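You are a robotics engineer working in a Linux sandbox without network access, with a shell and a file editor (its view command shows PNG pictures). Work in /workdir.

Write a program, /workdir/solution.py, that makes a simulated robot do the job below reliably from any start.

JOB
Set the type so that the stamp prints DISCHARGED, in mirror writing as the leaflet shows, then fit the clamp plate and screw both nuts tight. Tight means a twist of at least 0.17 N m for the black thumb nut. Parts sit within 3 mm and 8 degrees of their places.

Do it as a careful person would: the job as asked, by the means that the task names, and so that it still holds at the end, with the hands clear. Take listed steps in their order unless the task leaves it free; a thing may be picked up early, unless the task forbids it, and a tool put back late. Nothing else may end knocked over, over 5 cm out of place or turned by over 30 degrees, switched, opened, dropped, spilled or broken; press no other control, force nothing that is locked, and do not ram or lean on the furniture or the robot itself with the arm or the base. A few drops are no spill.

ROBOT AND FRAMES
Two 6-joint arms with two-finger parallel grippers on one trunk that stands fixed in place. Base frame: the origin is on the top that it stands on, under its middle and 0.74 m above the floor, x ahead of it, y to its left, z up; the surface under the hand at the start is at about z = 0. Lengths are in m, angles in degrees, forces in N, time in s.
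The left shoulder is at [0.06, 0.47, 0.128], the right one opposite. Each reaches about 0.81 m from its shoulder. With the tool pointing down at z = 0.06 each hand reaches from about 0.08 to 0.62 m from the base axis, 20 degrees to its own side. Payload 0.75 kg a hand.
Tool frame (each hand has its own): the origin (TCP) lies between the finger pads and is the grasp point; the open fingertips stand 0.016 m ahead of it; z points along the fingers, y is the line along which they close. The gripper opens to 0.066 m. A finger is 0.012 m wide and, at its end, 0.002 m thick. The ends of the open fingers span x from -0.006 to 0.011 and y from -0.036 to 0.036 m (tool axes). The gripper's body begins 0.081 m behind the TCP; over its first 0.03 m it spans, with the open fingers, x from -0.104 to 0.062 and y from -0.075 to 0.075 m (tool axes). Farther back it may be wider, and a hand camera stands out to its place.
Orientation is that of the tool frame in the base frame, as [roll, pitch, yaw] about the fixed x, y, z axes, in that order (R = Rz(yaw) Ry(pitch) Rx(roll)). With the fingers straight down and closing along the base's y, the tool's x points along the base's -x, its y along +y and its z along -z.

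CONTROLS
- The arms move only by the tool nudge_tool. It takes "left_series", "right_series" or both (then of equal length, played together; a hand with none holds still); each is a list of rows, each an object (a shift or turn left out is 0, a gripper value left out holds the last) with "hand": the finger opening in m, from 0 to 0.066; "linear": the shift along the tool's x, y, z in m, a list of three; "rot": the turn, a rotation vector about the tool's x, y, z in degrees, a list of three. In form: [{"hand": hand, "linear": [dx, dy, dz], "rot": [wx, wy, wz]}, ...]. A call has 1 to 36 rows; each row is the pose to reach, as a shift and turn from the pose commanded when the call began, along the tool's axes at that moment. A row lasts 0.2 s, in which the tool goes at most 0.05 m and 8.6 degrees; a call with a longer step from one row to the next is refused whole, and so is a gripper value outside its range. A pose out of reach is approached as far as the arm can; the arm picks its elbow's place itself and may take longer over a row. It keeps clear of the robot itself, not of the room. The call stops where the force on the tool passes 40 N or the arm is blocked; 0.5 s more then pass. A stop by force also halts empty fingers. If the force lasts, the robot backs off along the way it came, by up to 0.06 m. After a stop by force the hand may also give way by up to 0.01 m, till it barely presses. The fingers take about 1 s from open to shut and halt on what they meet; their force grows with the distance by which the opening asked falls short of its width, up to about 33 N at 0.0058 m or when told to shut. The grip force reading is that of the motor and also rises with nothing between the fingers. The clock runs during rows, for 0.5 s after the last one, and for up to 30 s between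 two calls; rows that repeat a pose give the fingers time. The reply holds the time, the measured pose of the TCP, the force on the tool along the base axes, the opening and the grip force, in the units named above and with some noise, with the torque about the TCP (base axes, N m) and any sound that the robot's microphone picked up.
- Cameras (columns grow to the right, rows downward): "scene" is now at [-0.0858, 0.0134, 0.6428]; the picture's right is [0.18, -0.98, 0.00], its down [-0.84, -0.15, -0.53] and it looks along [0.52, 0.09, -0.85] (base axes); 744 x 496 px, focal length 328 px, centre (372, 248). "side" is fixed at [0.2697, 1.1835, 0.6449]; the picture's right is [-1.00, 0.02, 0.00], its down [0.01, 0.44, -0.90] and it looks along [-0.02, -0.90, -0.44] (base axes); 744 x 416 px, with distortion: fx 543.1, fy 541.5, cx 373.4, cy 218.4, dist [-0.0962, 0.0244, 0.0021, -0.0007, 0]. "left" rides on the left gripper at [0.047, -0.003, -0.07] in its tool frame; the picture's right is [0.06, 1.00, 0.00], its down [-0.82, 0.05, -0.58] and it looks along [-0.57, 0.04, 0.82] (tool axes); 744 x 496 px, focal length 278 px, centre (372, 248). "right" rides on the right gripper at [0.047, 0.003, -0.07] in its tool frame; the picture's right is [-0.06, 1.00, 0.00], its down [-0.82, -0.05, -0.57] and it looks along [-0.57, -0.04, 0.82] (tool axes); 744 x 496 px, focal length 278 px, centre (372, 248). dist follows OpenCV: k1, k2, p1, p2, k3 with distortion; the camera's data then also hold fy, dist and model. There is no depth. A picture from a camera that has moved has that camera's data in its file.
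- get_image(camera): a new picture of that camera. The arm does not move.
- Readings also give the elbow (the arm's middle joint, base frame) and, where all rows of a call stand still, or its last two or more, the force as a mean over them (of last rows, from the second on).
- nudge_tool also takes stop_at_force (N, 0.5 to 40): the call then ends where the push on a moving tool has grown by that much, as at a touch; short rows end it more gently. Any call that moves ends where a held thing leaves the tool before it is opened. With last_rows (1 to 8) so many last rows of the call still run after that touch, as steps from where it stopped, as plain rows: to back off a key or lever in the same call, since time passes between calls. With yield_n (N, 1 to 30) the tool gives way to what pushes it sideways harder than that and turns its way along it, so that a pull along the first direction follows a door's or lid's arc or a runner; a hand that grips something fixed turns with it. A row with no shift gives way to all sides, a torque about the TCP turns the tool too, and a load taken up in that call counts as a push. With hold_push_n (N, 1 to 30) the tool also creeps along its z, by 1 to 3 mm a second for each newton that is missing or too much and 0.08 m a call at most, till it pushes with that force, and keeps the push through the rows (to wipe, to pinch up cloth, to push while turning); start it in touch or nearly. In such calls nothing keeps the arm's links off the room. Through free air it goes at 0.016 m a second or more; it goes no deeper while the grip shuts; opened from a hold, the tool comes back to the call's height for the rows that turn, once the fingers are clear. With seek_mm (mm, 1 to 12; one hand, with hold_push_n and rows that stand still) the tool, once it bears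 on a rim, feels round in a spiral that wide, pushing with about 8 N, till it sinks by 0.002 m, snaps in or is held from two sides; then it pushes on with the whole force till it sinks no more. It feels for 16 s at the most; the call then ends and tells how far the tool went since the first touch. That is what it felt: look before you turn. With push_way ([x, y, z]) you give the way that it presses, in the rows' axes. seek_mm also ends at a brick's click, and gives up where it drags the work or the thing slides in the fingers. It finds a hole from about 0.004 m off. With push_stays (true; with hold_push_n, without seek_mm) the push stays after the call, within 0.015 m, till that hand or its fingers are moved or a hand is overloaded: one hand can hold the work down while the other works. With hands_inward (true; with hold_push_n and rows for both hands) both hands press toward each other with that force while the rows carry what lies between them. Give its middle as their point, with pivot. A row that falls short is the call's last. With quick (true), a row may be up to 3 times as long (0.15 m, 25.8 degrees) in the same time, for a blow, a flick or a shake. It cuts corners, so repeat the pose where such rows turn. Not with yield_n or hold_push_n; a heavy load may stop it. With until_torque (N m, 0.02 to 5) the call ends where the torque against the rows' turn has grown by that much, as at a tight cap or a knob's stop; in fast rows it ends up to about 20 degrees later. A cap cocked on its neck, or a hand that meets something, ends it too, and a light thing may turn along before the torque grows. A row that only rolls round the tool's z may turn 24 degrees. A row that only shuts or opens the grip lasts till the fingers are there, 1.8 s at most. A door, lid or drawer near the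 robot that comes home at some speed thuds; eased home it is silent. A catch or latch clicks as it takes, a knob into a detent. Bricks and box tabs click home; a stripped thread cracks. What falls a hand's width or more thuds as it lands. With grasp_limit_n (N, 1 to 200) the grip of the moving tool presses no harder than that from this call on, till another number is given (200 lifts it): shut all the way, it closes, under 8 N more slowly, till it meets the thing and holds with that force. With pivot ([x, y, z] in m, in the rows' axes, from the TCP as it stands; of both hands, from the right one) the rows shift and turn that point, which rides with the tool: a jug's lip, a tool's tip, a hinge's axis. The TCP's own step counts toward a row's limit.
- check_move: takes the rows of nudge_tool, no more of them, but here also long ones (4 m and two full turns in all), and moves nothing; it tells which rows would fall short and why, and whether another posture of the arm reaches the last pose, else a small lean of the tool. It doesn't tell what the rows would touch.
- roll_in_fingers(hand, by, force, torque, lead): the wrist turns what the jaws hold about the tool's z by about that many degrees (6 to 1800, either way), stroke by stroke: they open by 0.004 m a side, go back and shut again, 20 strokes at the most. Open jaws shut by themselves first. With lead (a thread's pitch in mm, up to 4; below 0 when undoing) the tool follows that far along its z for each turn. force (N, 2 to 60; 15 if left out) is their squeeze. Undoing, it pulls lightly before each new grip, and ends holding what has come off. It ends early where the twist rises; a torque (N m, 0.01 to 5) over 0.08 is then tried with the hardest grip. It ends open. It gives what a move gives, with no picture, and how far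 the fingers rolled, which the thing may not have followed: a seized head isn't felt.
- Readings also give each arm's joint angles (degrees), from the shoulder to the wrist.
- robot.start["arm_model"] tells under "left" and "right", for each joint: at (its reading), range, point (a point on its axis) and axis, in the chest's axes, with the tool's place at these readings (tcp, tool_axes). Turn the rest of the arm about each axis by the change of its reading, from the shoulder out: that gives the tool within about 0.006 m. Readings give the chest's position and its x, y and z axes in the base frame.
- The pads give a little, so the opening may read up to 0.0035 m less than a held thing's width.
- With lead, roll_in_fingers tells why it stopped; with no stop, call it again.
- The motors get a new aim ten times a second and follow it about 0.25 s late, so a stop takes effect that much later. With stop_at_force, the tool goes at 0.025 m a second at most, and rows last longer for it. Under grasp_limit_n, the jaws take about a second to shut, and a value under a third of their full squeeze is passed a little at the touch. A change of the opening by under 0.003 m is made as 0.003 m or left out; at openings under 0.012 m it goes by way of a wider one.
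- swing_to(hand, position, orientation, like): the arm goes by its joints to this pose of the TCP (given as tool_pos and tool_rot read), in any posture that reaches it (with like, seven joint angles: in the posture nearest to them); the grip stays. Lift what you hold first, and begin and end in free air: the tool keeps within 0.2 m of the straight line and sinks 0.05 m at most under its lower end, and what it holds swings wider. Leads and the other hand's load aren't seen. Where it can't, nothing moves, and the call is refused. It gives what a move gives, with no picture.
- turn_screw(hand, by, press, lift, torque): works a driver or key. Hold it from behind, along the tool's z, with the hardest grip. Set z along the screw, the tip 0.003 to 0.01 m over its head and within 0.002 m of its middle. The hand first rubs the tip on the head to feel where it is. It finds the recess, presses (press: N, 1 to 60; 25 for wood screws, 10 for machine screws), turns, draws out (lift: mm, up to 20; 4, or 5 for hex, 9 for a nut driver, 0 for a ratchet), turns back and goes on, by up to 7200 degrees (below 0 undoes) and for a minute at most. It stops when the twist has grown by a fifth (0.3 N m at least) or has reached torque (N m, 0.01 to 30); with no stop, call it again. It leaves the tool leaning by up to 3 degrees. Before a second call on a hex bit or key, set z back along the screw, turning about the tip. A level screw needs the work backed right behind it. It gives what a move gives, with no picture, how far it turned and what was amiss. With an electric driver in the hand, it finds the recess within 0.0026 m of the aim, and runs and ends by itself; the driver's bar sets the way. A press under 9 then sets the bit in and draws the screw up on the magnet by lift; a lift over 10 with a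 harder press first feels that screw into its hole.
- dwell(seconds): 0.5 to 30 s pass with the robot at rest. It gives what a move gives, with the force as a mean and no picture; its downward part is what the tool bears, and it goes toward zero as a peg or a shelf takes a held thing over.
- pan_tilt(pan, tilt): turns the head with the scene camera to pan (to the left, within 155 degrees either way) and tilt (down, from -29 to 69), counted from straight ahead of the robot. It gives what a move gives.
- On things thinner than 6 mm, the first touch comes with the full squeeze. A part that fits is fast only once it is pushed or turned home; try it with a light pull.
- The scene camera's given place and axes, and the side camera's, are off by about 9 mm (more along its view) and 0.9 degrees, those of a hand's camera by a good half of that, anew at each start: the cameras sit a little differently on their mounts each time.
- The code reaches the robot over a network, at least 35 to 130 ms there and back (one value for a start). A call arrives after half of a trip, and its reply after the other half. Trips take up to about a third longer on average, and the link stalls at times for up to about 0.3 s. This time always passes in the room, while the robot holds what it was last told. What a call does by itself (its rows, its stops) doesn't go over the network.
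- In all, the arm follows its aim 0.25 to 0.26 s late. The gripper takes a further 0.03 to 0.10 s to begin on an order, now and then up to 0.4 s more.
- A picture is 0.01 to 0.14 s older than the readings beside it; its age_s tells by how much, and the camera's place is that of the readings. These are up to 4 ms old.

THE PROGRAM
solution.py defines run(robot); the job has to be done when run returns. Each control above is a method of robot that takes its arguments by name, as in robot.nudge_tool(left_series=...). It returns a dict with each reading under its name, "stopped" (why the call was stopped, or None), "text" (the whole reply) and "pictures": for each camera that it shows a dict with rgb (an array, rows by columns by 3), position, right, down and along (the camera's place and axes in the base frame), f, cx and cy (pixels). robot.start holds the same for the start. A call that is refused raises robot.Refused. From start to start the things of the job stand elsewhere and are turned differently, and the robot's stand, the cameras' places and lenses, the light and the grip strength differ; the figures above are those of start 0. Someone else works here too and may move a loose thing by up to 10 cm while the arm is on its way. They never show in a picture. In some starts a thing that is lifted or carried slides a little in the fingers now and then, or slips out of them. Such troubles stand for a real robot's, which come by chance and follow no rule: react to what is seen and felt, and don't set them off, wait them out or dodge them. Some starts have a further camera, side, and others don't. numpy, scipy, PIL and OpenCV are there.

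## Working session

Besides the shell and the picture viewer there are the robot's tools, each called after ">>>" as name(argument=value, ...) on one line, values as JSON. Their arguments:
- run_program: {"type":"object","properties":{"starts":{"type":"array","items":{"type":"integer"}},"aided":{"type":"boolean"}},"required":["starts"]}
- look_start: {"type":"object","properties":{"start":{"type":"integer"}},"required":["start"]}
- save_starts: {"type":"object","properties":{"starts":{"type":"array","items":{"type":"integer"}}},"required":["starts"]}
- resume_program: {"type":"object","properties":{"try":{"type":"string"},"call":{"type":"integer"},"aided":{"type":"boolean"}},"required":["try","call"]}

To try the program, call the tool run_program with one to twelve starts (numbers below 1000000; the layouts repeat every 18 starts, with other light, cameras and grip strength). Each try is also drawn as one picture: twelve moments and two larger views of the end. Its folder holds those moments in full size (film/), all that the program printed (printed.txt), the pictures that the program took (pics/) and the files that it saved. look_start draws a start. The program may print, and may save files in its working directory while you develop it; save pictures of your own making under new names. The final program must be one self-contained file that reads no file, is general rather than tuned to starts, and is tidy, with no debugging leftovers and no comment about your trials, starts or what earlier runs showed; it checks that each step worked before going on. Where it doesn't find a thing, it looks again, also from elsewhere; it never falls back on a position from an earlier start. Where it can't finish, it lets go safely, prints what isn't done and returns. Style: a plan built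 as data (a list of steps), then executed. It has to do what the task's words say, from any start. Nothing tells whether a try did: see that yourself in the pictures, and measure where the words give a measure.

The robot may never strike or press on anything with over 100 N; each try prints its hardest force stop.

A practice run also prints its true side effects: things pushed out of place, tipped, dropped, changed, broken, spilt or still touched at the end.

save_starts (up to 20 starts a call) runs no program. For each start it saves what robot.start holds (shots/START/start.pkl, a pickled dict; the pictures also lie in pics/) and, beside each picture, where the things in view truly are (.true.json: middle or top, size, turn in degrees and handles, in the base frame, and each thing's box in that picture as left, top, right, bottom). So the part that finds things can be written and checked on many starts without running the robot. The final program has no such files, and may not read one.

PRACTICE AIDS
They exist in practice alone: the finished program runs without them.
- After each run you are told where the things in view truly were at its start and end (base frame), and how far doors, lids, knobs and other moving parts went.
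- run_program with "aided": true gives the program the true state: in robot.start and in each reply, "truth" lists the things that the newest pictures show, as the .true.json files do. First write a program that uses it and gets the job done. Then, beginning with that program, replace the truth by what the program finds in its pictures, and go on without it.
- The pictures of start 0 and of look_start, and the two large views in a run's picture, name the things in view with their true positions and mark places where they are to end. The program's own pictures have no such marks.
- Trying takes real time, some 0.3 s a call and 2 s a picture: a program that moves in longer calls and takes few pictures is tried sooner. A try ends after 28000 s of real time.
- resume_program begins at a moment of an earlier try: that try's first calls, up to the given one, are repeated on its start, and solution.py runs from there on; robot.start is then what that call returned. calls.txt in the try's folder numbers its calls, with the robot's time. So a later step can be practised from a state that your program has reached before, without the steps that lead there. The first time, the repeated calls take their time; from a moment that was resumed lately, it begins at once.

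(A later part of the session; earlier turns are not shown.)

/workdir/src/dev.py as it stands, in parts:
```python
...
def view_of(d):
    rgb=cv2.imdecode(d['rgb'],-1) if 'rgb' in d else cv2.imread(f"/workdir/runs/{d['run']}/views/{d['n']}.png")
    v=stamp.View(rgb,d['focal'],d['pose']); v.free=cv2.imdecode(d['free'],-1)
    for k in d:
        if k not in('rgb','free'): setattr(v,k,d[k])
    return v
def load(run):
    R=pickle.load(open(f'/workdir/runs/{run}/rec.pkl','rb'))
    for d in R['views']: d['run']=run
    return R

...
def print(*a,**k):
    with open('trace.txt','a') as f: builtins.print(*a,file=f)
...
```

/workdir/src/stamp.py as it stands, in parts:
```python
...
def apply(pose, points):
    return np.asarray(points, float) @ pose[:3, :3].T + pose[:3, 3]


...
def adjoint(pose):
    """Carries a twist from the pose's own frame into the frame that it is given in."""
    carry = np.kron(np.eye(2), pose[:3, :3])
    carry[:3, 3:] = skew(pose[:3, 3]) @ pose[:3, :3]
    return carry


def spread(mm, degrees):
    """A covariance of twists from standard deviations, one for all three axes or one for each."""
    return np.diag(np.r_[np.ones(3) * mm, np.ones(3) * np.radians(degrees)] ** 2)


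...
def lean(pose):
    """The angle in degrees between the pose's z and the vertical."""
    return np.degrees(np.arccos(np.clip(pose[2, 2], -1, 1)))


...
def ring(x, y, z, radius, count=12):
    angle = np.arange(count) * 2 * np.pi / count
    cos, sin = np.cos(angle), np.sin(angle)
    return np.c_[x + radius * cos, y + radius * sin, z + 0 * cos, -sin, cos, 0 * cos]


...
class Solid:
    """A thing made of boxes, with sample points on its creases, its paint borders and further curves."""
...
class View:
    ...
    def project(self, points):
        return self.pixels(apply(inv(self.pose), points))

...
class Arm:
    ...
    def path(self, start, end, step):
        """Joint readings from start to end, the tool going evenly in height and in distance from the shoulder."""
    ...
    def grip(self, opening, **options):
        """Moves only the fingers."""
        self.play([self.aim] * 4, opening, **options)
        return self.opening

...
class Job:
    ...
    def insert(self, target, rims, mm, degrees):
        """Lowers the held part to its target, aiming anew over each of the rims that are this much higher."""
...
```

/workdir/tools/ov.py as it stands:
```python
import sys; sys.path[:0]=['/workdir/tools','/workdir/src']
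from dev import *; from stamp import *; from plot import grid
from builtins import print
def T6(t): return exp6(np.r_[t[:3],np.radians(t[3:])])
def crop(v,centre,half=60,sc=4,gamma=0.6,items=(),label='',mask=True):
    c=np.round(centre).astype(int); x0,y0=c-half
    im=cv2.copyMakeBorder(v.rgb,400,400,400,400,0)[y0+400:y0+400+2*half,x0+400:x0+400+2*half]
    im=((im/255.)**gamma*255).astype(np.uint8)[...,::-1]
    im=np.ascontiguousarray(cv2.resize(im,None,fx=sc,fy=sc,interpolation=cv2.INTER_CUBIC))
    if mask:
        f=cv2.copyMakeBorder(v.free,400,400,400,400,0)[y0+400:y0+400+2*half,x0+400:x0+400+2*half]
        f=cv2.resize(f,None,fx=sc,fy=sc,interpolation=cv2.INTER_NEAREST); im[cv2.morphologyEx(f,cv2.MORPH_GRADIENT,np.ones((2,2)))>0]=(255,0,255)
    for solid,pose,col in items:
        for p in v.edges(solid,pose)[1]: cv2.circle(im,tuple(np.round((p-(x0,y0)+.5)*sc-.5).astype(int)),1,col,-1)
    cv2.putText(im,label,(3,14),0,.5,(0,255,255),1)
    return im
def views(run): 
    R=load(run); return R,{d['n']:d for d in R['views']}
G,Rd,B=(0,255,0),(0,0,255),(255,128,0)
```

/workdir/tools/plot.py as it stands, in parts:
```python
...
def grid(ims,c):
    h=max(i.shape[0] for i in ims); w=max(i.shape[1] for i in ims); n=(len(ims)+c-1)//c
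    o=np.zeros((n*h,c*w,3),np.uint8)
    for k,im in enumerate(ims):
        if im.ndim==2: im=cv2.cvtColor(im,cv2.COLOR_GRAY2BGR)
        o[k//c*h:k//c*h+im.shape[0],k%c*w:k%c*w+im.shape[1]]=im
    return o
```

>>> resume_program(try="021_start8", call=707, aided=true)

```text
start 8: the program ran to its end; ended at 1276 s after 65 calls; force stops 0; side effects: st nut1 is still touched; picture: runs/023_start8/film.png
truly, at the start (base frame, m): letter d slug middle [0.406, -0.253, 0.01], turned 163.0 degrees; letter i slug middle [0.244, 0.325, 0.006], turned -59.0 degrees; letter s slug middle [0.322, -0.278, 0.025], turned -165.0 degrees; letter c slug middle [0.177, 0.296, 0.016], turned -104.0 degrees; letter h slug middle [0.261, 0.125, 0.025], turned -104.0 degrees; letter a slug middle [0.353, -0.293, 0.025], turned 24.0 degrees; letter r slug middle [0.34, 0.229, 0.025], turned 34.0 degrees; letter g slug middle [0.336, -0.16, 0.025], turned -124.0 degrees; letter e slug middle [0.249, 0.201, 0.025], turned -34.0 degrees; letter d slug middle [0.229, -0.272, 0.025], turned -91.0 degrees; brass clamp plate middle [0.345, -0.025, 0.021], turned -90.0 degrees; black thumb nut middle [0.159, 0.09, 0.016], turned -117.0 degrees; black thumb nut middle [0.297, -0.023, 0.016], turned -153.0 degrees; stamp holder middle [0.235, -0.025, 0.053], turned -90.0 degrees; letter t slug middle [0.18, 0.155, 0.025], turned -90.0 degrees; letter n slug middle [0.28, -0.205, 0.025], turned -90.0 degrees
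truly, at the end (base frame, m): letter d slug middle [0.235, 0.036, 0.087], turned -90.0 degrees; letter i slug middle [0.235, -0.072, 0.087], turned -90.0 degrees; letter s slug middle [0.235, -0.059, 0.087], turned 90.0 degrees; letter c slug middle [0.235, -0.045, 0.087], turned -90.0 degrees; letter h slug middle [0.235, -0.031, 0.087], turned 90.0 degrees; letter a slug middle [0.235, -0.018, 0.087], turned -90.0 degrees; letter r slug middle [0.235, -0.005, 0.087], turned -90.0 degrees; letter g slug middle [0.235, 0.009, 0.087], turned -90.0 degrees; letter e slug middle [0.235, 0.023, 0.087], turned -90.0 degrees; letter d slug middle [0.235, -0.086, 0.087], turned -90.0 degrees; brass clamp plate middle [0.236, -0.025, 0.084], turned -90.0 degrees; black thumb nut middle [0.159, 0.09, 0.016], turned -117.0 degrees; black thumb nut middle [0.235, -0.123, 0.093], turned 61.0 degrees; stamp holder middle [0.235, -0.025, 0.053], turned -90.0 degrees; letter n slug middle [0.28, -0.205, 0.025], turned -90.0 degrees; stamp board middle [0.255, -0.025, 0.032], turned -90.0 degrees
(69.0, [0.086, 0.099])
back j7 -41.6 Mz -0.1   (76.0, [0.086, 0.099])
back j7 -49.8 Mz -0.09   (84.0, [0.086, 0.099])
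back j7 -58.1 Mz -0.07   (92.0, [0.086, 0.099])
back j7 -66.0 Mz -0.03   (100.0, [0.086, 0.099])
0 j7 -64.2 Mz 0.09   (99.0, [0.086, 0.099])
1 j7 -61.9 Mz 0.04   (96.0, [0.086, 0.099])
2 j7 -59.3 Mz 0.03   (94.0, [0.086, 0.099])
3 j7 -56.9 Mz 0.04   (91.0, [0.086, 0.099])
4 j7 -54.3 Mz 0.03   (89.0, [0.086, 0.099])
5 j7 -52.0 Mz 0.06   (86.0, [0.086, 0.099])
6 j7 -49.4 Mz 0.06   (84.0, [0.086, 0.099])
7 j7 -46.9 Mz 0.08   (81.0, [0.086, 0.099])
8 j7 -44.2 Mz 0.1   (79.0, [0.086, 0.099])
9 j7 -42.0 Mz 0.08   (77.0, [0.086, 0.099])
10 j7 -39.3 Mz 0.09   (75.0, [0.086, 0.099])
11 j7 -37.1 Mz 0.13   (72.0, [0.086, 0.099])
12 j7 -34.7 Mz 0.18   (70.0, [0.086, 0.099])
13 j7 -32.0 Mz 0.19   (68.0, [0.086, 0.099])
14 j7 -29.7 Mz 0.24   (66.0, [0.086, 0.099])
15 j7 -27.2 Mz 0.23   (64.0, [0.086, 0.099])
16 j7 -24.6 Mz 0.29   (63.0, [0.086, 0.099])
17 j7 -22.3 Mz 0.26   (61.0, [0.086, 0.099])
18 j7 -19.9 Mz 0.24   (61.0, [0.086, 0.099])
19 j7 -17.3 Mz 0.23   (60.0, [0.086, 0.099])
20 j7 -14.6 Mz 0.23   (60.0, [0.086, 0.099])
21 j7 -12.3 Mz 0.19   (60.0, [0.086, 0.099])
back j7 -13.4 Mz -0.21   (60.0, [0.086, 0.099])
back j7 -16.1 Mz -0.2   (61.0, [0.086, 0.099])
back j7 -18.6 Mz -0.16   (61.0, [0.086, 0.099])
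back j7 -21.0 Mz -0.14   (61.0, [0.086, 0.099])
back j7 -23.5 Mz -0.18   (61.0, [0.086, 0.099])
back j7 -25.7 Mz -0.18   (61.0, [0.086, 0.099])
```

```bash
cd /workdir && cat > solution.py <<'E'
import numpy as np
def run(robot):
    side='right'
    def nut():
        r=robot.get_image(camera=side)
        t=[t for t in r['truth'] if 'nut' in t['name'] and t['centre'][2]>0.08]
        return (round(t[0]['yaw'],1)) if t else None
    def go(deg,n,hand=None,**k):
        rows=[{'rot':[0,0,deg*(i+1)/n]} for i in range(n)]
        if hand is not None: rows[0]['hand']=hand
        return robot.nudge_tool(**{side+'_series':rows},**k)
    def show(tag,r): print(tag,'j7',r[side+'_joint angles'][-1],'Mz',r[side+'_moment'][2],r.get('heard',''),(r['stopped'] or '')[:18],nut())
    print(nut())
    for k in range(4): show('back',go(-8,4))
    for k in range(10): show(k,go(4,3))
    for rep in range(5):
        go(0,4,0.034); go(-36,5); go(0,4,0.0); show('stroke',go(36,18))
    print(robot.roll_in_fingers(hand=side,by=90,force=60,torque=2.0)['text'][-300:],nut())
E
sed -n 799,801p runs/021_start4/calls.txt
```

```text
799 1355.4 s nudge_tool
800 1357.0 s nudge_tool
801 1361.8 s nudge_tool
```

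>>> resume_program(try="021_start4", call=800, aided=true)

```text
start 4: the program ran to its end; ended at 1453 s after 56 calls; force stops 0; side effects: none; picture: runs/024_start4/film.png
truly, at the start (base frame, m): letter d slug middle [0.432, -0.203, 0.025], turned -160.0 degrees; letter i slug middle [0.459, 0.329, 0.025], turned 18.0 degrees; letter s slug middle [0.436, -0.29, 0.01], turned -173.0 degrees; letter c slug middle [0.251, 0.403, 0.025], turned 135.0 degrees; letter h slug middle [0.449, 0.209, 0.025], turned 116.0 degrees; letter a slug middle [0.408, -0.148, 0.025], turned -80.0 degrees; letter r slug middle [0.524, 0.349, 0.006], turned -84.0 degrees; letter g slug middle [0.42, -0.074, 0.025], turned 52.0 degrees; letter e slug middle [0.337, 0.347, 0.025], turned 147.0 degrees; letter d slug middle [0.198, -0.288, 0.006], turned 96.0 degrees; brass clamp plate middle [0.445, 0.075, 0.021], turned -90.0 degrees; black thumb nut middle [0.39, -0.003, 0.016], turned -96.0 degrees; black thumb nut middle [0.337, -0.108, 0.016], turned -112.0 degrees; stamp holder middle [0.335, 0.075, 0.053], turned -90.0 degrees; letter t slug middle [0.28, 0.255, 0.025], turned -90.0 degrees; letter n slug middle [0.38, -0.105, 0.025], turned -90.0 degrees
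truly, at the end (base frame, m): letter d slug middle [0.338, 0.019, 0.087], turned -90.0 degrees; letter i slug middle [0.338, 0.032, 0.087], turned -90.0 degrees; letter s slug middle [0.338, 0.046, 0.087], turned -90.0 degrees; letter c slug middle [0.338, 0.059, 0.087], turned -90.0 degrees; letter h slug middle [0.338, 0.073, 0.087], turned 90.0 degrees; letter a slug middle [0.338, 0.086, 0.087], turned -90.0 degrees; letter r slug middle [0.338, 0.099, 0.087], turned -90.0 degrees; letter g slug middle [0.338, 0.113, 0.087], turned -90.0 degrees; letter e slug middle [0.338, 0.126, 0.087], turned -90.0 degrees; letter d slug middle [0.338, 0.14, 0.087], turned -90.0 degrees; brass clamp plate middle [0.338, 0.08, 0.084], turned -90.0 degrees; black thumb nut middle [0.393, 0.001, 0.016], turned -96.0 degrees; black thumb nut middle [0.338, -0.019, 0.093], turned -136.0 degrees; stamp holder middle [0.338, 0.079, 0.053], turned -90.0 degrees; letter n slug middle [0.383, -0.101, 0.025], turned -90.0 degrees; stamp board middle [0.358, 0.079, 0.032], turned -90.0 degrees
-100.0
back j7 -42.3 Mz -0.05   -93.0
back j7 -50.5 Mz -0.07   -85.0
back j7 -58.2 Mz -0.1   -77.0
back j7 -66.3 Mz -0.1   -69.0
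0 j7 -63.4 Mz 0.07   -72.0
1 j7 -59.2 Mz 0.05   -76.0
2 j7 -55.2 Mz 0.06   -80.0
3 j7 -51.2 Mz 0.03   -83.0
4 j7 -47.3 Mz 0.07   -87.0
5 j7 -43.3 Mz 0.06   -91.0
6 j7 -39.5 Mz 0.11   -95.0
7 j7 -35.4 Mz 0.11   -99.0
8 j7 -31.6 Mz 0.17   -103.0
9 j7 -27.5 Mz 0.14   -106.0
stroke j7 -27.8 Mz 0.37   -119.0
stroke j7 -27.7 Mz 0.19   -121.0
stroke j7 -27.8 Mz 0.19   -122.0
stroke j7 -27.5 Mz 0.23   -122.0
stroke j7 -27.1 Mz 0.13   -123.0
_width: 0.0547
right_gripper_force: 0.1
right_joint angles: [60.6, 37.7, 0.0, 56.1, -3.2, 86.3, 23.0]
right_elbow: [0.1732, -0.2689, 0.329]
chest position: [0.0, -0.0, 0.1279]
chest axes: [[1.0, 0.0, 0.0], [0.0, 1.0, 0.0], [0.0, 0.0, 1.0]]
head pan, tilt: [-0.1, 58.1]
fingers rolled: 90.0
strokes: 3 -136.0
```

```bash
cd /workdir && cat > /tmp/q.py <<'E'
import sys; sys.path.insert(0,'/workdir/tools')
from ov import *
ims=[]
for run,ns in (('021_start4',(664,669,688,739)),('021_start8',(654,659,733)),('021_start9',(421,426,507,510))):
  R,V=views(run)
  for n in ns:
    n=min(V,key=lambda k:abs(k-n)); v=view_of(V[n]); v.pose=v.mount; v.free[:]=1
    held=v.grip[2]
    c=v.project(apply(held,(0,0,6)))
    ims.append(crop(v,c,half=60,sc=3,gamma=0.5,items=[(NUT,held,G)] ,label=f'{run} {n}',mask=False))
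cv2.imwrite('/tmp/a.png',grid(ims,4))
E
OMP_NUM_THREADS=1 python /tmp/q.py; cat tools/plot.py | head -20
```

```text
import cv2,numpy as np
COL=[(0,0,255),(0,160,0),(255,0,0),(0,160,220),(200,0,200),(160,160,0),(0,0,0)]
def panel(series,title='',w=480,h=220,xy=False):
    im=np.full((h,w,3),255,np.uint8)
    S=[(np.arange(len(s)),np.array(s,float)) if not xy else (np.array(s[0],float),np.array(s[1],float)) for s in series]
    x0=min(s[0].min() for s in S);x1=max(s[0].max() for s in S);y0=min(s[1].min() for s in S);y1=max(s[1].max() for s in S)
    X=lambda x:(50+(x-x0)/(x1-x0+1e-12)*(w-60)); Y=lambda y:(h-15-(y-y0)/(y1-y0+1e-12)*(h-35))
    for y in np.linspace(y0,y1,5):
        cv2.line(im,(50,int(Y(y))),(w,int(Y(y))),(220,220,220)); cv2.putText(im,'%.3g'%y,(1,int(Y(y))+4),0,.38,(0,0,0))
    cv2.putText(im,'%.3g'%x0,(50,h-2),0,.38,(0,0,0));cv2.putText(im,'%.3g'%x1,(w-40,h-2),0,.38,(0,0,0))
    for k,(x,y) in enumerate(S):
        P=np.c_[X(x),Y(y)].astype(np.int32)
        if xy!='dots': cv2.polylines(im,[P],False,COL[k%7],1,cv2.LINE_AA)
        for p in P: cv2.circle(im,tuple(map(int,p)),2,COL[k%7],-1)
    cv2.putText(im,title,(55,12),0,.45,(0,0,0))
    return im
def grid(ims,c):
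    h=max(i.shape[0] for i in ims); w=max(i.shape[1] for i in ims); n=(len(ims)+c-1)//c
    o=np.zeros((n*h,c*w,3),np.uint8)
    for k,im in enumerate(ims):
```

View /tmp/a.png

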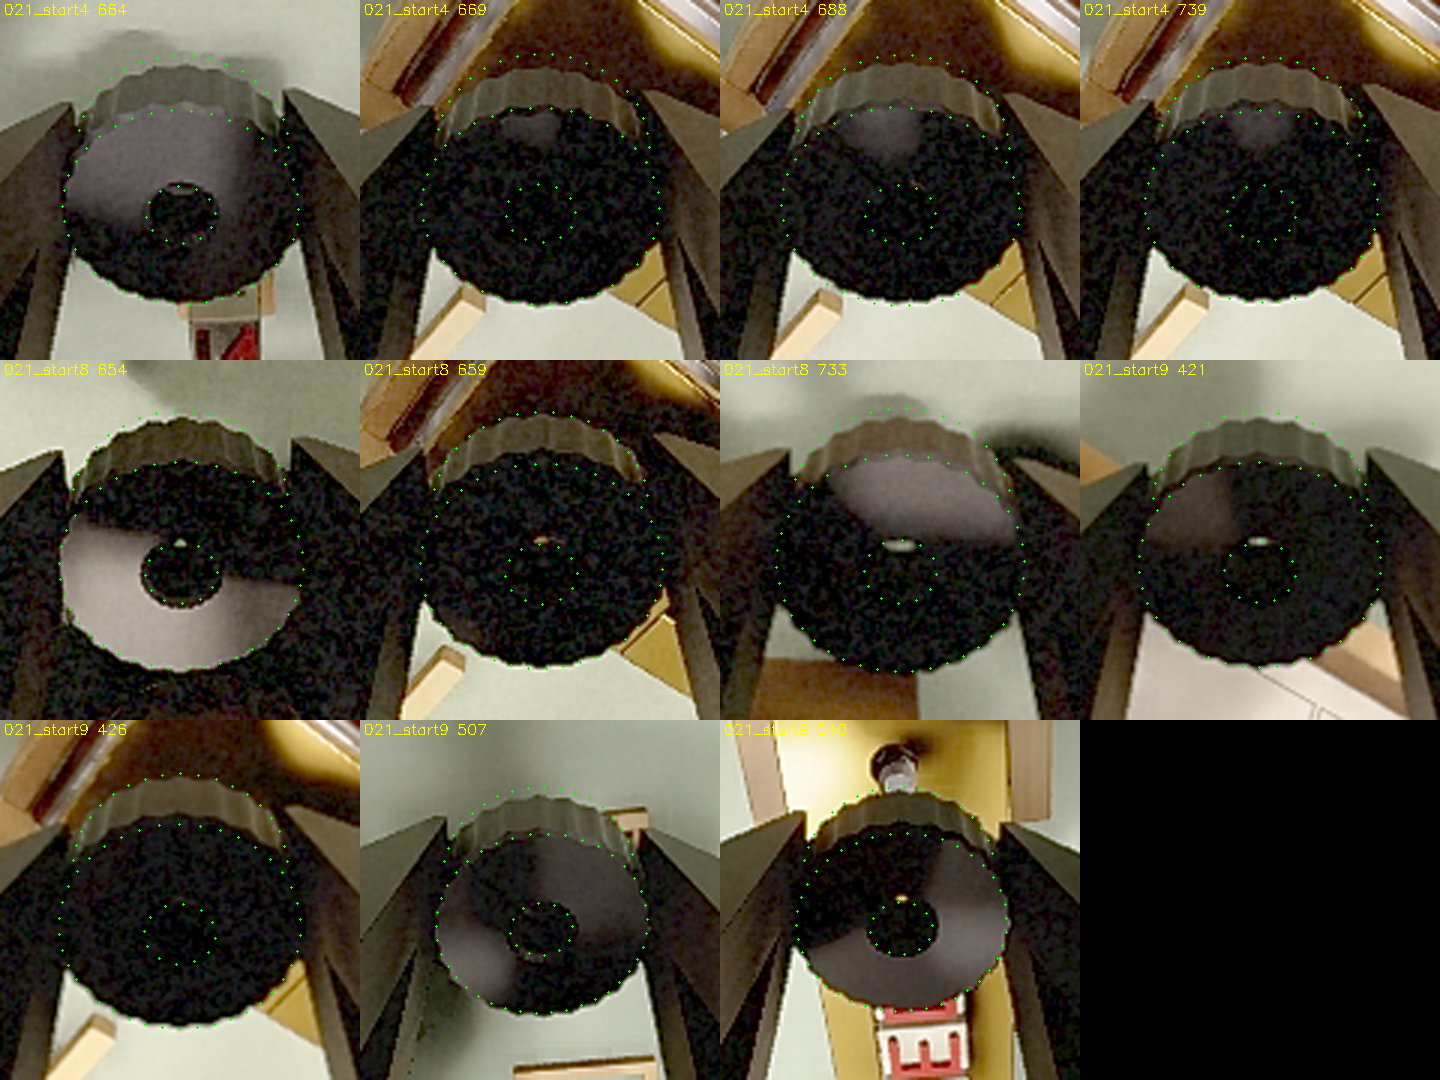

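```bash
cd /workdir && cat > /tmp/q.py <<'E'
import sys; sys.path.insert(0,'/workdir/tools')
from ov import *
import re,glob
held=[];rest=[]
for run in ('021_start4','021_start8','021_start9','019_start3','019_start1','017_start2'):
  try: R,V=views(run)
  except Exception as e: print(run,e); continue
  for n,d in V.items():
    if d.get('grip') and d['grip'][0]=='nut' and lean(inv(DOWN)@d['grip'][2])<6 and 'mount' in d:
        v=view_of(d); v.free[:]=0; v.pose=v.mount
        room = list(itertools.product((-14, 14), (-v.opening / 2 - 1.5, v.opening / 2 + 1.5), (-8, 40)))
        cv2.fillConvexPoly(v.free, cv2.convexHull(v.project(room).astype(np.int32)), 1)
        held.append((run,n,v,d['grip'][2],d['tag']))
print(len(held))
def nut(r,z0,z1):
    return Solid([box((-x, x), (-y, y), (z0, z1), 0) for x, y, *_ in ring(0, 0, 0, r, 24)[1:6]],
            [ring(0, 0, z1, r, 40), ring(0, 0, z0, r, 40), ring(0, 0, z1, 3.6, 12)])
first=[h for h in held if h[4]=='take']
for r,z0,z1 in [(12.2,0,12.5),(12.2,0.5,12.5),(12.2,1,12.5),(12.0,0,12.5),(12.0,0.5,12.5),(12,1,12.5),(11.8,0,12.5),(11.8,0.5,12.5),(12,0,12),(12,0,13)]:
    S=nut(r,z0,z1); sc=[];zs=[];xs=[]
    for run,n,v,p,tag in held:
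        carry=adjoint(inv(p)@PINCH); cov=carry@spread((2,0.3,3),(0.4,0.3,0.3))@carry.T
        q,s,_=fit([(S,v)],p,cov,NEAR); sc.append(s); zs.append(q[2,3]); xs.append(q[0,3])
    print(r,z0,z1,'score',np.mean(sc).round(3),np.min(sc).round(2),'z',np.mean(zs).round(2),np.std(zs).round(2),'x',np.mean(xs).round(2),np.std(xs).round(2), np.round(zs[::4],1))
print([(h[0][4:],h[1]) for h in held[::4]])
E
OMP_NUM_THREADS=1 python /tmp/q.py; grep -h '"black thumb' -A12 shots/0/pics/000_scene.true.json | tr -d ' \n' | head -c 700
```

```text
32
12.2 0 12.5 score 0.336 0.22 z 18.85 1.27 x -0.66 1.31 [18.5 18.7 19.8 18.3 18.6 21.4 19.4 19.3]
12.2 0.5 12.5 score 0.351 0.23 z 18.69 1.19 x -0.52 1.19 [19.1 19.1 19.4 17.9 18.2 21.2 19.2 18.9]
12.2 1 12.5 score 0.361 0.23 z 18.47 1.12 x -0.31 1.08 [18.9 18.9 19.  17.6 17.8 20.8 18.9 18.6]
12.0 0 12.5 score 0.335 0.23 z 18.21 1.26 x -0.34 1.18 [18.7 18.7 19.  17.4 17.8 20.6 18.5 18.5]
12.0 0.5 12.5 score 0.345 0.23 z 18.03 1.1 x -0.17 1.0 [18.3 18.4 18.6 17.1 17.4 20.3 18.3 18.1]
12 1 12.5 score 0.356 0.23 z 17.87 0.99 x -0.03 0.79 [18.  18.  18.2 16.7 17.  19.9 18.  17.7]
11.8 0 12.5 score 0.329 0.23 z 17.71 0.99 x -0.15 0.86 [18.  18.  18.1 16.6 17.  19.7 17.6 17.6]
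11.8 0.5 12.5 score 0.341 0.23 z 17.34 0.99 x 0.19 0.81 [17.5 17.6 17.7 16.2 16.6 19.3 17.3 17.2]
12 0 12 score 0.343 0.23 z 17.71 1.02 x -0.32 0.84 [17.8 17.9 18.1 16.6 16.9 19.8 17.8 17.7]
12 0 13 score 0.327 0.23 z 18.72 1.43 x -0.35 1.4 [17.5 18.2 19.9 18.3 18.7 21.4 19.2 19.3]
[('start4', 664), ('start4', 688), ('start4', 734), ('start4', 824), ('start4', 832), ('start8', 654), ('start8', 736), ('start9', 426)]
{"time_s":0.0,"things":[{"name":"letterdslug","centre":[0.355,-0.239,0.025],"size":[0.011,0.022,0.03],"yaw":127.0,"tilt":0,"foot_top_z":[0.01,0.04],"box":[519,245,533,260]},{"name":"letterislug","centre":[0.2,0.381,0.006],"size":[0.011,0.022,0.03],"yaw":-85.0,"tilt":90,"foot_top_z":[0.0,0.011],"box":[222,266,240,278]},{"name":"lettersslug","centre":[0.183,-0.283,0.025],"size":[0.011,0.022,0.03],"yaw":-138.0,"tilt":0,"foot_top_z":[0.01,0.04],"box":[547,326,565,340]},{"name":"lettercslug","centre":[0.404,0.284,0.025],"size":[0.011,0.022,0.03],"yaw":98.0,"tilt":0,"foot_top_z":[0.01,0.04],"box":[297,194,305,208]},{"name":"letterhslug","centre":[0.345,0.239,0.025],"size":[0.011,0.022,0.03],"yaw":
```

```bash
cd /workdir && grep -h "seek ->" runs/0*/trace.txt | cut -c1-330 | tail -8; cat > /tmp/q.py <<'E'
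import sys,glob,pickle; sys.path.insert(0,'/workdir/tools')
for f in sorted(glob.glob('/workdir/runs/0*/rec.pkl'))[-20:]:
    R=pickle.load(open(f,'rb'))
    for n,name,kw,r in R['log']:
        if 'seek_mm' in kw: print(f[14:26],n,kw['seek_mm'],[ (k,v) for k,v in r.items() if 'since' in k or 'seek' in k or 'felt' in k],r['stopped'],r['text'].split('\n')[-1][:200])
E
python /tmp/q.py | tail -12; grep -h -A1 "touch ->" runs/0*/trace.txt | grep -B1 "twist" | grep touch | cut -c1-40 | tr '\n' ' '
```

```text
 [606] seek -> [-0.2 -3.4 90.6] position: [-0.0001, -0.0, 0.128] | chest axes: [[1.0, 0.0, 0.0], [0.0, 1.0, 0.0], [0.0, 0.0, 1.0]] | head pan, tilt: [0.0, 58.0] | stopped in row 3 (right hand): it sank and bears again, or is held from two sides; the commanded pose is now the measured one
 [424] seek -> [-0.3 -3.1 92.7] sition: [0.0002, 0.0001, 0.1279] | chest axes: [[1.0, 0.0, 0.0], [0.0, 1.0, 0.0], [0.0, 0.0, 1.0]] | head pan, tilt: [0.0, 57.9] | stopped in row 3 (right hand): it sank and bears again, or is held from two sides; the commanded pose is now the measured one
 [90] seek -> [  0.4 -60.1 102.4] ition: [0.0001, -0.0001, 0.1281] | chest axes: [[1.0, 0.0, 0.0], [0.0, 1.0, 0.0], [0.0, 0.0, 1.0]] | head pan, tilt: [0.0, 58.0] | stopped in row 3 (right hand): it sank and bears again, or is held from two sides; the commanded pose is now the measured one
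 [155] seek -> [  0.6 -33.  106.2] ition: [0.0001, -0.0001, 0.1281] | chest axes: [[1.0, 0.0, 0.0], [0.0, 1.0, 0.0], [0.0, 0.0, 1.0]] | head pan, tilt: [0.0, 58.0] | stopped in row 3 (right hand): it sank and bears again, or is held from two sides; the commanded pose is now the measured one
 [643] seek -> [ 0.4 -3.1 91.8] low a turn about the tool's z of: [140.0, -210.0] | the left tool went since the first touch: [0.0006, 0.0, -0.0007] | chest position: [0.0, -0.0, 0.1279] | chest axes: [[1.0, 0.0, 0.0001], [0.0, 1.0, 0.0], [-0.0001, 0.0, 1.0]] | head pan, tilt: [-0.1, 58.1]
[139] seek -> [ -0.2 -46.6 105.7] t position: [0.0, 0.0002, 0.128] | chest axes: [[1.0, 0.0, 0.0], [0.0, 1.0, 0.0], [0.0, 0.0, 1.0]] | head pan, tilt: [-0.1, 58.0] | stopped in row 3 (left hand): it sank and bears again, or is held from two sides; the commanded pose is now the measured one
[183] seek -> [ -0.4 -35.2 104.2]  position: [0.0, 0.0002, 0.128] | chest axes: [[1.0, 0.0, 0.0], [0.0, 1.0, 0.0], [0.0, 0.0, 1.0]] | head pan, tilt: [-0.1, 58.0] | stopped in row 3 (right hand): it sank and bears again, or is held from two sides; the commanded pose is now the measured one
 [404] seek -> [-0.4 -6.4 90.1] sition: [0.0001, -0.0001, 0.1281] | chest axes: [[1.0, 0.0, 0.0], [0.0, 1.0, 0.0], [0.0, 0.0, 1.0]] | head pan, tilt: [0.0, 58.0] | stopped in row 3 (left hand): it sank and bears again, or is held from two sides; the commanded pose is now the measured one
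019_start1/r 606 2 [('the right tool went since the first touch', [-0.0003, -0.0011, -0.0137])] stopped in row 3 (right hand): it sank and bears again, or is held from two sides; the commanded pose is now the measured one stopped in row 3 (right hand): it sank and bears again, or is held from two sides; the commanded pose is now the measured one
019_start3/r 424 2 [('the right tool went since the first touch', [-0.0002, -0.0003, -0.0134])] stopped in row 3 (right hand): it sank and bears again, or is held from two sides; the commanded pose is now the measured one stopped in row 3 (right hand): it sank and bears again, or is held from two sides; the commanded pose is now the measured one
021_start4/r 643 2 [('the left tool went since the first touch', [0.0006, 0.0, -0.0007])] None head pan, tilt: [-0.1, 58.1]
021_start8/r 139 2 [('the left tool went since the first touch', [0.0001, 0.0007, -0.0081])] stopped in row 3 (left hand): it sank and bears again, or is held from two sides; the commanded pose is now the measured one stopped in row 3 (left hand): it sank and bears again, or is held from two sides; the commanded pose is now the measured one
021_start8/r 183 2 [('the right tool went since the first touch', [-0.0006, -0.0033, -0.0087])] stopped in row 3 (right hand): it sank and bears again, or is held from two sides; the commanded pose is now the measured one stopped in row 3 (right hand): it sank and bears again, or is held from two sides; the commanded pose is now the measured one
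021_start9/r 404 2 [('the left tool went since the first touch', [-0.0006, -0.0039, -0.015])] stopped in row 3 (left hand): it sank and bears again, or is held from two sides; the commanded pose is now the measured one stopped in row 3 (left hand): it sank and bears again, or is held from two sides; the commanded pose is now the measured one
 [651] touch -> -2.2  [730] touch -> -2.4  [451] touch -> -1.6  [532] touch -> -1.9  [746] touch -> -2.6  [869] touch -> -2.1  [664] touch -> -2.3  [748] touch -> -2.2  [432] touch -> -2.4  [522] touch -> -2.4 
```

```bash
cd /workdir && grep -B16 -A4 "\[183\] seek" runs/021_start8/trace.txt | cut -c1-150; grep -B22 -A4 "\[404\] seek" runs/021_start9/trace.txt | cut -c1-150; grep -B24 -A8 "\[643\] seek" runs/021_start4/trace.txt | cut -c1-150
```

```text
  [150] see_resting -> <slug S [  87.3 -252.9   23.6] hd105 ln0 s0.67><view n150 s0.79>
  [152] see_resting -> <slug S [  87.4 -252.9   23.6] hd105 ln0 s0.67><view n152 s0.80>
  [152] settle -> True [-0.8 -0.3 -0.9  0.3  0.3  0.4]
  [153] lower -> 0.3  F[-0.  -0.4  2. ] err[0.1 0.7 0.3]
  [153] settle -> True [-0.3  0.7 -0.3 -0.1  0.1 -0. ]
 [156] take -> [   0.2   -0.    32.8 -127.  -127.     0.6] s0.53
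[156] fetch -> P[  0.  -33.7  72. ]h0l0
[159] still_held -> True [   0.2    0.    32.9 -127.  -126.9    0.8] s0.46 w15.0 <view n159 s0.73>
[161] still_held -> True [   0.3    0.    32.9 -126.9 -126.8    1. ] s0.41 w15.0 <view n161 s0.72>
[161] see_holder -> [-0.1 -0.   0.2 -0.1 -0.   0.1]
[169] settle -> False [ 0.5  0.1 -0.5 -0.1  0.5  0.1]
[170] lower -> 3.5  F[-0.1 -1.1 11.6] err[0.8 2.2 3.5]
[173] still_held -> True [   0.2    0.1   32.9 -126.9 -126.8    0.9] s0.37 w15.0 <view n173 s0.72>
[173] see_holder -> [ 0.   0.   0.2 -0.1 -0.   0. ]
[181] settle -> False [-0.6 -0.3  0.1  0.1 -0.1  0. ]
[182] lower -> 3.5  F[-0.5 -0.3  9.9] err[0.5 1.6 3.5]
[183] seek -> [ -0.4 -35.2 104.2]  position: [0.0, 0.0002, 0.128] | chest axes: [[1.0, 0.0, 0.0], [0.0, 1.0, 0.0], [0.0, 0.0, 1.0]] | head pan, tilt: 
[184] lower -> 0.2  F[-0.1  1.1  1.8] err[0.  0.  0.2]
[188] seated True s0.77 [-0.1 -0.4  0.1  0.1 -0.1 -0. ]
== [188] set letter 4, C t=334
[188] fetch <slug None [-58.2 321.1  15.7] hd-156 ln90 s0.72> []
  [366] allows -> True
  [366] take <grip left ax0 op48 <plate None [110.3   0.   20.3] hd-0 ln1 s0.66> held [  3.5  -0.   11.7 127.3 127.3   0. ]>
   [369] see_resting -> <plate None [110.5  -0.1  20.3] hd0 ln1 s0.70><view n369 s0.72>
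   [371] see_resting -> <plate None [110.4  -0.1  20.4] hd-0 ln0 s0.68><view n371 s0.71>
   [371] settle -> True [-0.5  0.8 -0.7 -0.2  0.2 -0.1]
   [372] lower -> -0.6  F[ 0.1 -0.3  0.2] err[-0.6  1.3 -0.6]
   [373] settle -> True [-1.   0.3  0.8 -0.  -0.6 -0. ]
  [376] take -> [   3.3    0.1   10.6 -126.8 -127.     0.8] s0.66
 [376] fetch -> P[ 0.   0.  81.2]h0l0
 [379] still_held -> True [   3.4    0.2   10.7 -126.8 -127.1    0.7] s0.74 w37.7 <view n379 s0.78>
 [381] still_held -> True [   3.4    0.2   10.7 -126.8 -127.     0.6] s0.69 w37.7 <view n381 s0.77>
 [381] see_holder -> [0. 0. 0. 0. 0. 0.]
 [389] settle -> True [ 0.2 -0.1  0.2  0.2 -0.3  0. ]
 [390] lower -> -1.1  F[-0.7 -1.  -2. ] err[-0.4  1.7 -1.1]
 [393] settle -> True [-0.   0.3  0.2  0.2 -0.1 -0.2]
 [394] lower -> 3.4  F[ 1.1 -0.3  5.2] err[-0.8  0.6  3.4]
 [397] still_held -> True [   3.5    0.2   10.7 -126.7 -127.     0.5] s0.69 w37.7 <view n397 s0.76>
 [397] see_holder -> [0. 0. 0. 0. 0. 0.]
 [399] settle -> True [ 0.3  0.2  0.5  0.2 -0.1  0.1]
 [400] lower -> 1.6  F[ 0.5 -0.   0.2] err[-0.1  0.4  1.6]
 [402] settle -> True [ 0.2  0.2 -0.5  0.2 -0.1  0.1]
 [403] lower -> 3.1  F[0.1 1.3 3.4] err[-0.   0.9  3.1]
 [404] seek -> [-0.4 -6.4 90.1] sition: [0.0001, -0.0001, 0.1281] | chest axes: [[1.0, 0.0, 0.0], [0.0, 1.0, 0.0], [0.0, 0.0, 1.0]] | head pan, tilt: 
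 [405] lower -> -0.6  F[-0.3  1.5 -1.3] err[-0.1  0.3 -0.6]
 [409] seated True s0.58 [-1.  -0.1  0.5 -0.1  0.1  0.3]
[409] fit_plate -> ok
== [409] start the right nut t=646
  [597] take <grip left ax0 op48 <plate None [110.3  -0.   20.2] hd0 ln1 s0.74> held [  3.5  -0.   11.9 127.3 127.3  -0. ]>
   [600] see_resting -> <plate None [110.5  -0.1  20.2] hd-0 ln1 s0.70><view n600 s0.65>
   [602] see_resting -> <plate None [110.5  -0.1  20.1] hd-0 ln1 s0.66><view n602 s0.67>
   [603] settle -> True [ 0.  -0.6 -0.4 -0.3 -0.1  0. ]
   [604] lower -> 0.3  F[-0.1 -0.4  1.7] err[ 0.  -0.9  0.3]
   [604] settle -> True [-0.9  0.  -0.3  0.1 -0.   0. ]
  [607] take -> [   2.1    0.    11.5 -127.1 -126.9    0.4] s0.60
 [607] fetch -> P[ 0.   0.  81.2]h0l0
 [610] still_held -> True [   2.1    0.1   11.4 -127.1 -126.9    0.3] s0.69 w37.4 <view n610 s0.70>
 [612] still_held -> True [   2.1    0.1   11.4 -127.  -126.9    0.3] s0.59 w37.4 <view n612 s0.66>
 [612] see_holder -> [0. 0. 0. 0. 0. 0.]
 [620] settle -> False [-0.4 -0.3 -0.   0.3 -0.5  0.1]
 [621] lower -> 1.5  F[ 0.8  0.1 -0.8] err[ 0.6 -0.3  1.5]
 [622] settle -> True [-0.   0.  -0.5  0.4 -0.3  0.1]
 [623] lower -> 3.0  F[ 0.5 -0.7  0.2] err[ 0.3 -1.2  3. ]
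 [626] still_held -> False [   2.1    0.1   11.4 -127.  -126.9    0.3] s0.59 w37.4 <view n626 s0.67>
 [632] study_held -> [   2.     0.1   11.4 -126.4 -126.1    1.3] s0.65 w37.4 
 [635] still_held -> True [   2.1    0.    11.4 -126.4 -126.1    1.1] s0.69 w37.4 <view n635 s0.69>
 [637] still_held -> True [   2.1    0.1   11.4 -126.3 -126.1    1.1] s0.62 w37.4 <view n637 s0.67>
 [637] see_holder -> [0. 0. 0. 0. 0. 0.]
 [640] settle -> True [-0.2  0.3 -0.3  0.3 -0.2 -0.1]
 [641] lower -> 1.5  F[ 1.6 -0.1 -1.1] err[-0.4 -0.1  1.5]
 [641] settle -> True [-0.3 -0.1 -0.4  0.3 -0.3 -0.1]
 [642] lower -> 3.3  F[-0.1  0.5  2.3] err[ 0.3 -0.3  3.3]
 [643] seek -> [ 0.4 -3.1 91.8] low a turn about the tool's z of: [140.0, -210.0] | the left tool went since the first touch: [0.0006, 0.0, -0.0007] |
 [644] lower -> 0.1  F[ 1.6 -1.1 10.6] err[0.  0.  0.1]
 [648] seated True s0.60 [0.1 0.5 0.4 0.4 0.1 0.1]
[648] fit_plate -> ok cpu4
== [648] start the right nut t=1032
[648] start_nut -1
 [648] fetch <nut None [   1.9 -183.    16.5] hd0 ln0 s0.77> [P[  0. -98.  95.]h0l0 P[  0. -98.  95.]h20l0 P[  0. -98.  95.]h40l0 P[  0. -98.  95.]h60
  [650] allows -> True
  [651] allows -> True
```

```bash
cd /workdir && cat > solution.py <<'E'
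import numpy as np
def run(robot):
    side='right'
    def nut():
        r=robot.get_image(camera=side)
        t=[t for t in r['truth'] if 'nut' in t['name'] and t['centre'][2]>0.08]
        h=[t['centre'] for t in r['truth'] if 'holder' in t['name']]
        return (t[0]['centre'],t[0]['yaw'],t[0]['tilt'],h) if t else None
    def go(v,n,**k):
        rows=[{'linear':list(np.array(v)*(i+1)/n/1000)} for i in range(n)]
        return robot.nudge_tool(**{side+'_series':rows},**k)
    def show(tag,r): print(tag,r['t'],r[side+'_tool_pos'],r[side+'_wrist_force'],[v for k,v in r.items() if 'since' in k],(r['stopped'] or '')[20:80],nut())
    show('start',robot.start)
    show('seek',go((0,0,0),3,hold_push_n=8,seek_mm=3))
    for d in ((0,2.5,0),(2.5,0,0),(0,-5,0),(0,-4,0)):
        show('up',go((0,0,-10),5)); show('aside',go(d,2))
        show('touch',go((0,0,10),10,stop_at_force=6))
        show('seek',go((0,0,0),3,hold_push_n=8,seek_mm=3))
E
```

```text
(no output)
```

>>> resume_program(try="021_start4", call=678, aided=true)

```text
start 4: the program ran to its end; ended at 1177 s after 35 calls; force stops 0; side effects: st nut1 is still touched; picture: runs/025_start4/film.png
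truly, at the start (base frame, m): letter d slug middle [0.432, -0.203, 0.025], turned -160.0 degrees; letter i slug middle [0.459, 0.329, 0.025], turned 18.0 degrees; letter s slug middle [0.436, -0.29, 0.01], turned -173.0 degrees; letter c slug middle [0.251, 0.403, 0.025], turned 135.0 degrees; letter h slug middle [0.449, 0.209, 0.025], turned 116.0 degrees; letter a slug middle [0.408, -0.148, 0.025], turned -80.0 degrees; letter r slug middle [0.524, 0.349, 0.006], turned -84.0 degrees; letter g slug middle [0.42, -0.074, 0.025], turned 52.0 degrees; letter e slug middle [0.337, 0.347, 0.025], turned 147.0 degrees; letter d slug middle [0.198, -0.288, 0.006], turned 96.0 degrees; brass clamp plate middle [0.445, 0.075, 0.021], turned -90.0 degrees; black thumb nut middle [0.39, -0.003, 0.016], turned -96.0 degrees; black thumb nut middle [0.337, -0.108, 0.016], turned -112.0 degrees; stamp holder middle [0.335, 0.075, 0.053], turned -90.0 degrees; letter t slug middle [0.28, 0.255, 0.025], turned -90.0 degrees; letter n slug middle [0.38, -0.105, 0.025], turned -90.0 degrees
truly, at the end (base frame, m): letter d slug middle [0.335, 0.015, 0.087], turned -90.0 degrees; letter i slug middle [0.335, 0.028, 0.087], turned -90.0 degrees; letter s slug middle [0.335, 0.042, 0.087], turned -90.0 degrees; letter c slug middle [0.335, 0.055, 0.087], turned -90.0 degrees; letter h slug middle [0.335, 0.069, 0.087], turned 90.0 degrees; letter a slug middle [0.335, 0.082, 0.087], turned -90.0 degrees; letter r slug middle [0.335, 0.096, 0.087], turned -90.0 degrees; letter g slug middle [0.335, 0.109, 0.087], turned -90.0 degrees; letter e slug middle [0.335, 0.123, 0.087], turned -90.0 degrees; letter d slug middle [0.335, 0.136, 0.087], turned -90.0 degrees; brass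 clamp plate middle [0.336, 0.076, 0.084], turned -90.0 degrees; black thumb nut middle [0.39, -0.003, 0.016], turned -96.0 degrees; black thumb nut middle [0.335, -0.022, 0.099], turned -69.0 degrees; stamp holder middle [0.335, 0.076, 0.053], turned -90.0 degrees; letter n slug middle [0.38, -0.105, 0.025], turned -90.0 degrees; stamp board middle [0.355, 0.075, 0.032], turned -90.0 degrees
start 1071.0 [0.3356, -0.0208, 0.1113] [0.8, 3.2, 7.4] []  ([0.335, -0.023, 0.099], -69.0, 0, [[0.335, 0.075, 0.053]])
seek 1087.9 [0.3351, -0.0207, 0.1113] [3.1, 3.0, 11.7] [[-0.0006, 0.0, -0.0001]]  ([0.335, -0.023, 0.099], -68.0, 1, [[0.335, 0.075, 0.053]])
up 1089.6 [0.3344, -0.0216, 0.1115] [2.8, 2.1, -2.0] []  ([0.334, -0.023, 0.099], -69.0, 0, [[0.335, 0.075, 0.054]])
aside 1090.7 [0.3345, -0.0216, 0.1115] [2.7, 0.4, -1.7] []  ([0.334, -0.023, 0.099], -69.0, 0, [[0.335, 0.075, 0.054]])
touch 1093.6 [0.3349, -0.0211, 0.1113] [0.5, 2.4, 4.9] [] ight hand): the force on the tool changed by as much as was  ([0.334, -0.023, 0.099], -69.0, 0, [[0.335, 0.075, 0.053]])
seek 1110.9 [0.3353, -0.0207, 0.1112] [-0.3, -1.9, 12.2] [[0.0003, 0.0003, -0.0001]]  ([0.335, -0.022, 0.099], -69.0, 0, [[0.335, 0.075, 0.053]])
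up 1112.6 [0.3347, -0.0214, 0.1122] [2.1, 0.4, -1.5] []  ([0.334, -0.023, 0.1], -69.0, 0, [[0.335, 0.075, 0.053]])
aside 1113.7 [0.3347, -0.0214, 0.1123] [3.8, 3.8, 1.2] []  ([0.334, -0.023, 0.1], -69.0, 0, [[0.335, 0.075, 0.053]])
touch 1115.6 [0.3352, -0.0208, 0.1111] [0.7, 2.0, 2.2] [] ght hand): the force on the tool changed by as much as was a ([0.335, -0.023, 0.099], -69.0, 0, [[0.335, 0.075, 0.053]])
seek 1133.1 [0.3355, -0.0203, 0.1111] [-2.9, -7.3, 7.9] [[0.0002, 0.0004, 0.0]]  ([0.335, -0.022, 0.099], -70.0, 0, [[0.335, 0.075, 0.053]])
up 1134.7 [0.3348, -0.0206, 0.1123] [-0.4, -3.9, -1.3] []  ([0.334, -0.023, 0.099], -69.0, 1, [[0.335, 0.075, 0.053]])
aside 1135.8 [0.3348, -0.0204, 0.1123] [1.1, -0.2, 0.7] []  ([0.334, -0.022, 0.1], -69.0, 1, [[0.335, 0.075, 0.053]])
touch 1137.6 [0.3348, -0.021, 0.1114] [1.0, -0.4, -1.4] [] ght hand): the force on the tool changed by as much as was a ([0.334, -0.023, 0.099], -69.0, 1, [[0.335, 0.075, 0.053]])
seek 1155.0 [0.335, -0.0202, 0.1112] [0.2, -6.8, 6.8] [[0.0, 0.0001, -0.0001]]  ([0.335, -0.022, 0.099], -69.0, 0, [[0.335, 0.075, 0.053]])
up 1156.8 [0.3346, -0.0206, 0.1117] [3.6, -3.4, -1.5] []  ([0.334, -0.023, 0.099], -69.0, 1, [[0.335, 0.075, 0.053]])
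aside 1157.8 [0.3346, -0.0206, 0.1117] [3.8, 1.1, -0.5] []  ([0.334, -0.023, 0.099], -69.0, 1, [[0.335, 0.075, 0.053]])
touch 1159.7 [0.3349, -0.0203, 0.1112] [0.9, 1.9, 4.5] [] ght hand): the force on the tool changed by as much as was a ([0.334, -0.022, 0.099], -69.0, 0, [[0.335, 0.075, 0.053]])
seek 1177.0 [0.3353, -0.02, 0.1112] [-0.6, -4.8, 9.7] [[0.0003, 0.0001, -0.0001]]  ([0.335, -0.022, 0.099], -69.0, 0, [[0.335, 0.076, 0.053]])
```

```bash
cd /workdir && cat > /tmp/q.py <<'E'
import sys,glob,pickle; sys.path.insert(0,'/workdir/tools')
import numpy as np
for f in sorted(glob.glob('/workdir/runs/02[01]*/rec.pkl')):
    R=pickle.load(open(f,'rb'))
    s=[d.get('score',0) for d in R['views'] if d['tag']=='survey']
    a=[d.get('score',0) for d in R['views']]
    print(f[14:26],len(s),np.round(np.percentile(s,[0,25,50]),2),'all',len(a),np.round(np.percentile(a,[0,5,25,50]),2))
E
python /tmp/q.py
```

```text
021_start0/r 48 [0.66 0.68 0.69] all 78 [0.66 0.67 0.68 0.7 ]
021_start11/ 48 [0.64 0.67 0.68] all 121 [0.64 0.66 0.68 0.7 ]
021_start13/ 48 [0.62 0.66 0.68] all 78 [0.54 0.64 0.67 0.71]
021_start4/r 48 [0.64 0.66 0.69] all 224 [0.58 0.62 0.67 0.71]
021_start8/r 36 [0.67 0.69 0.71] all 185 [0.42 0.67 0.71 0.73]
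021_start9/r 12 [0.66 0.68 0.69] all 116 [0.66 0.68 0.71 0.74]
```

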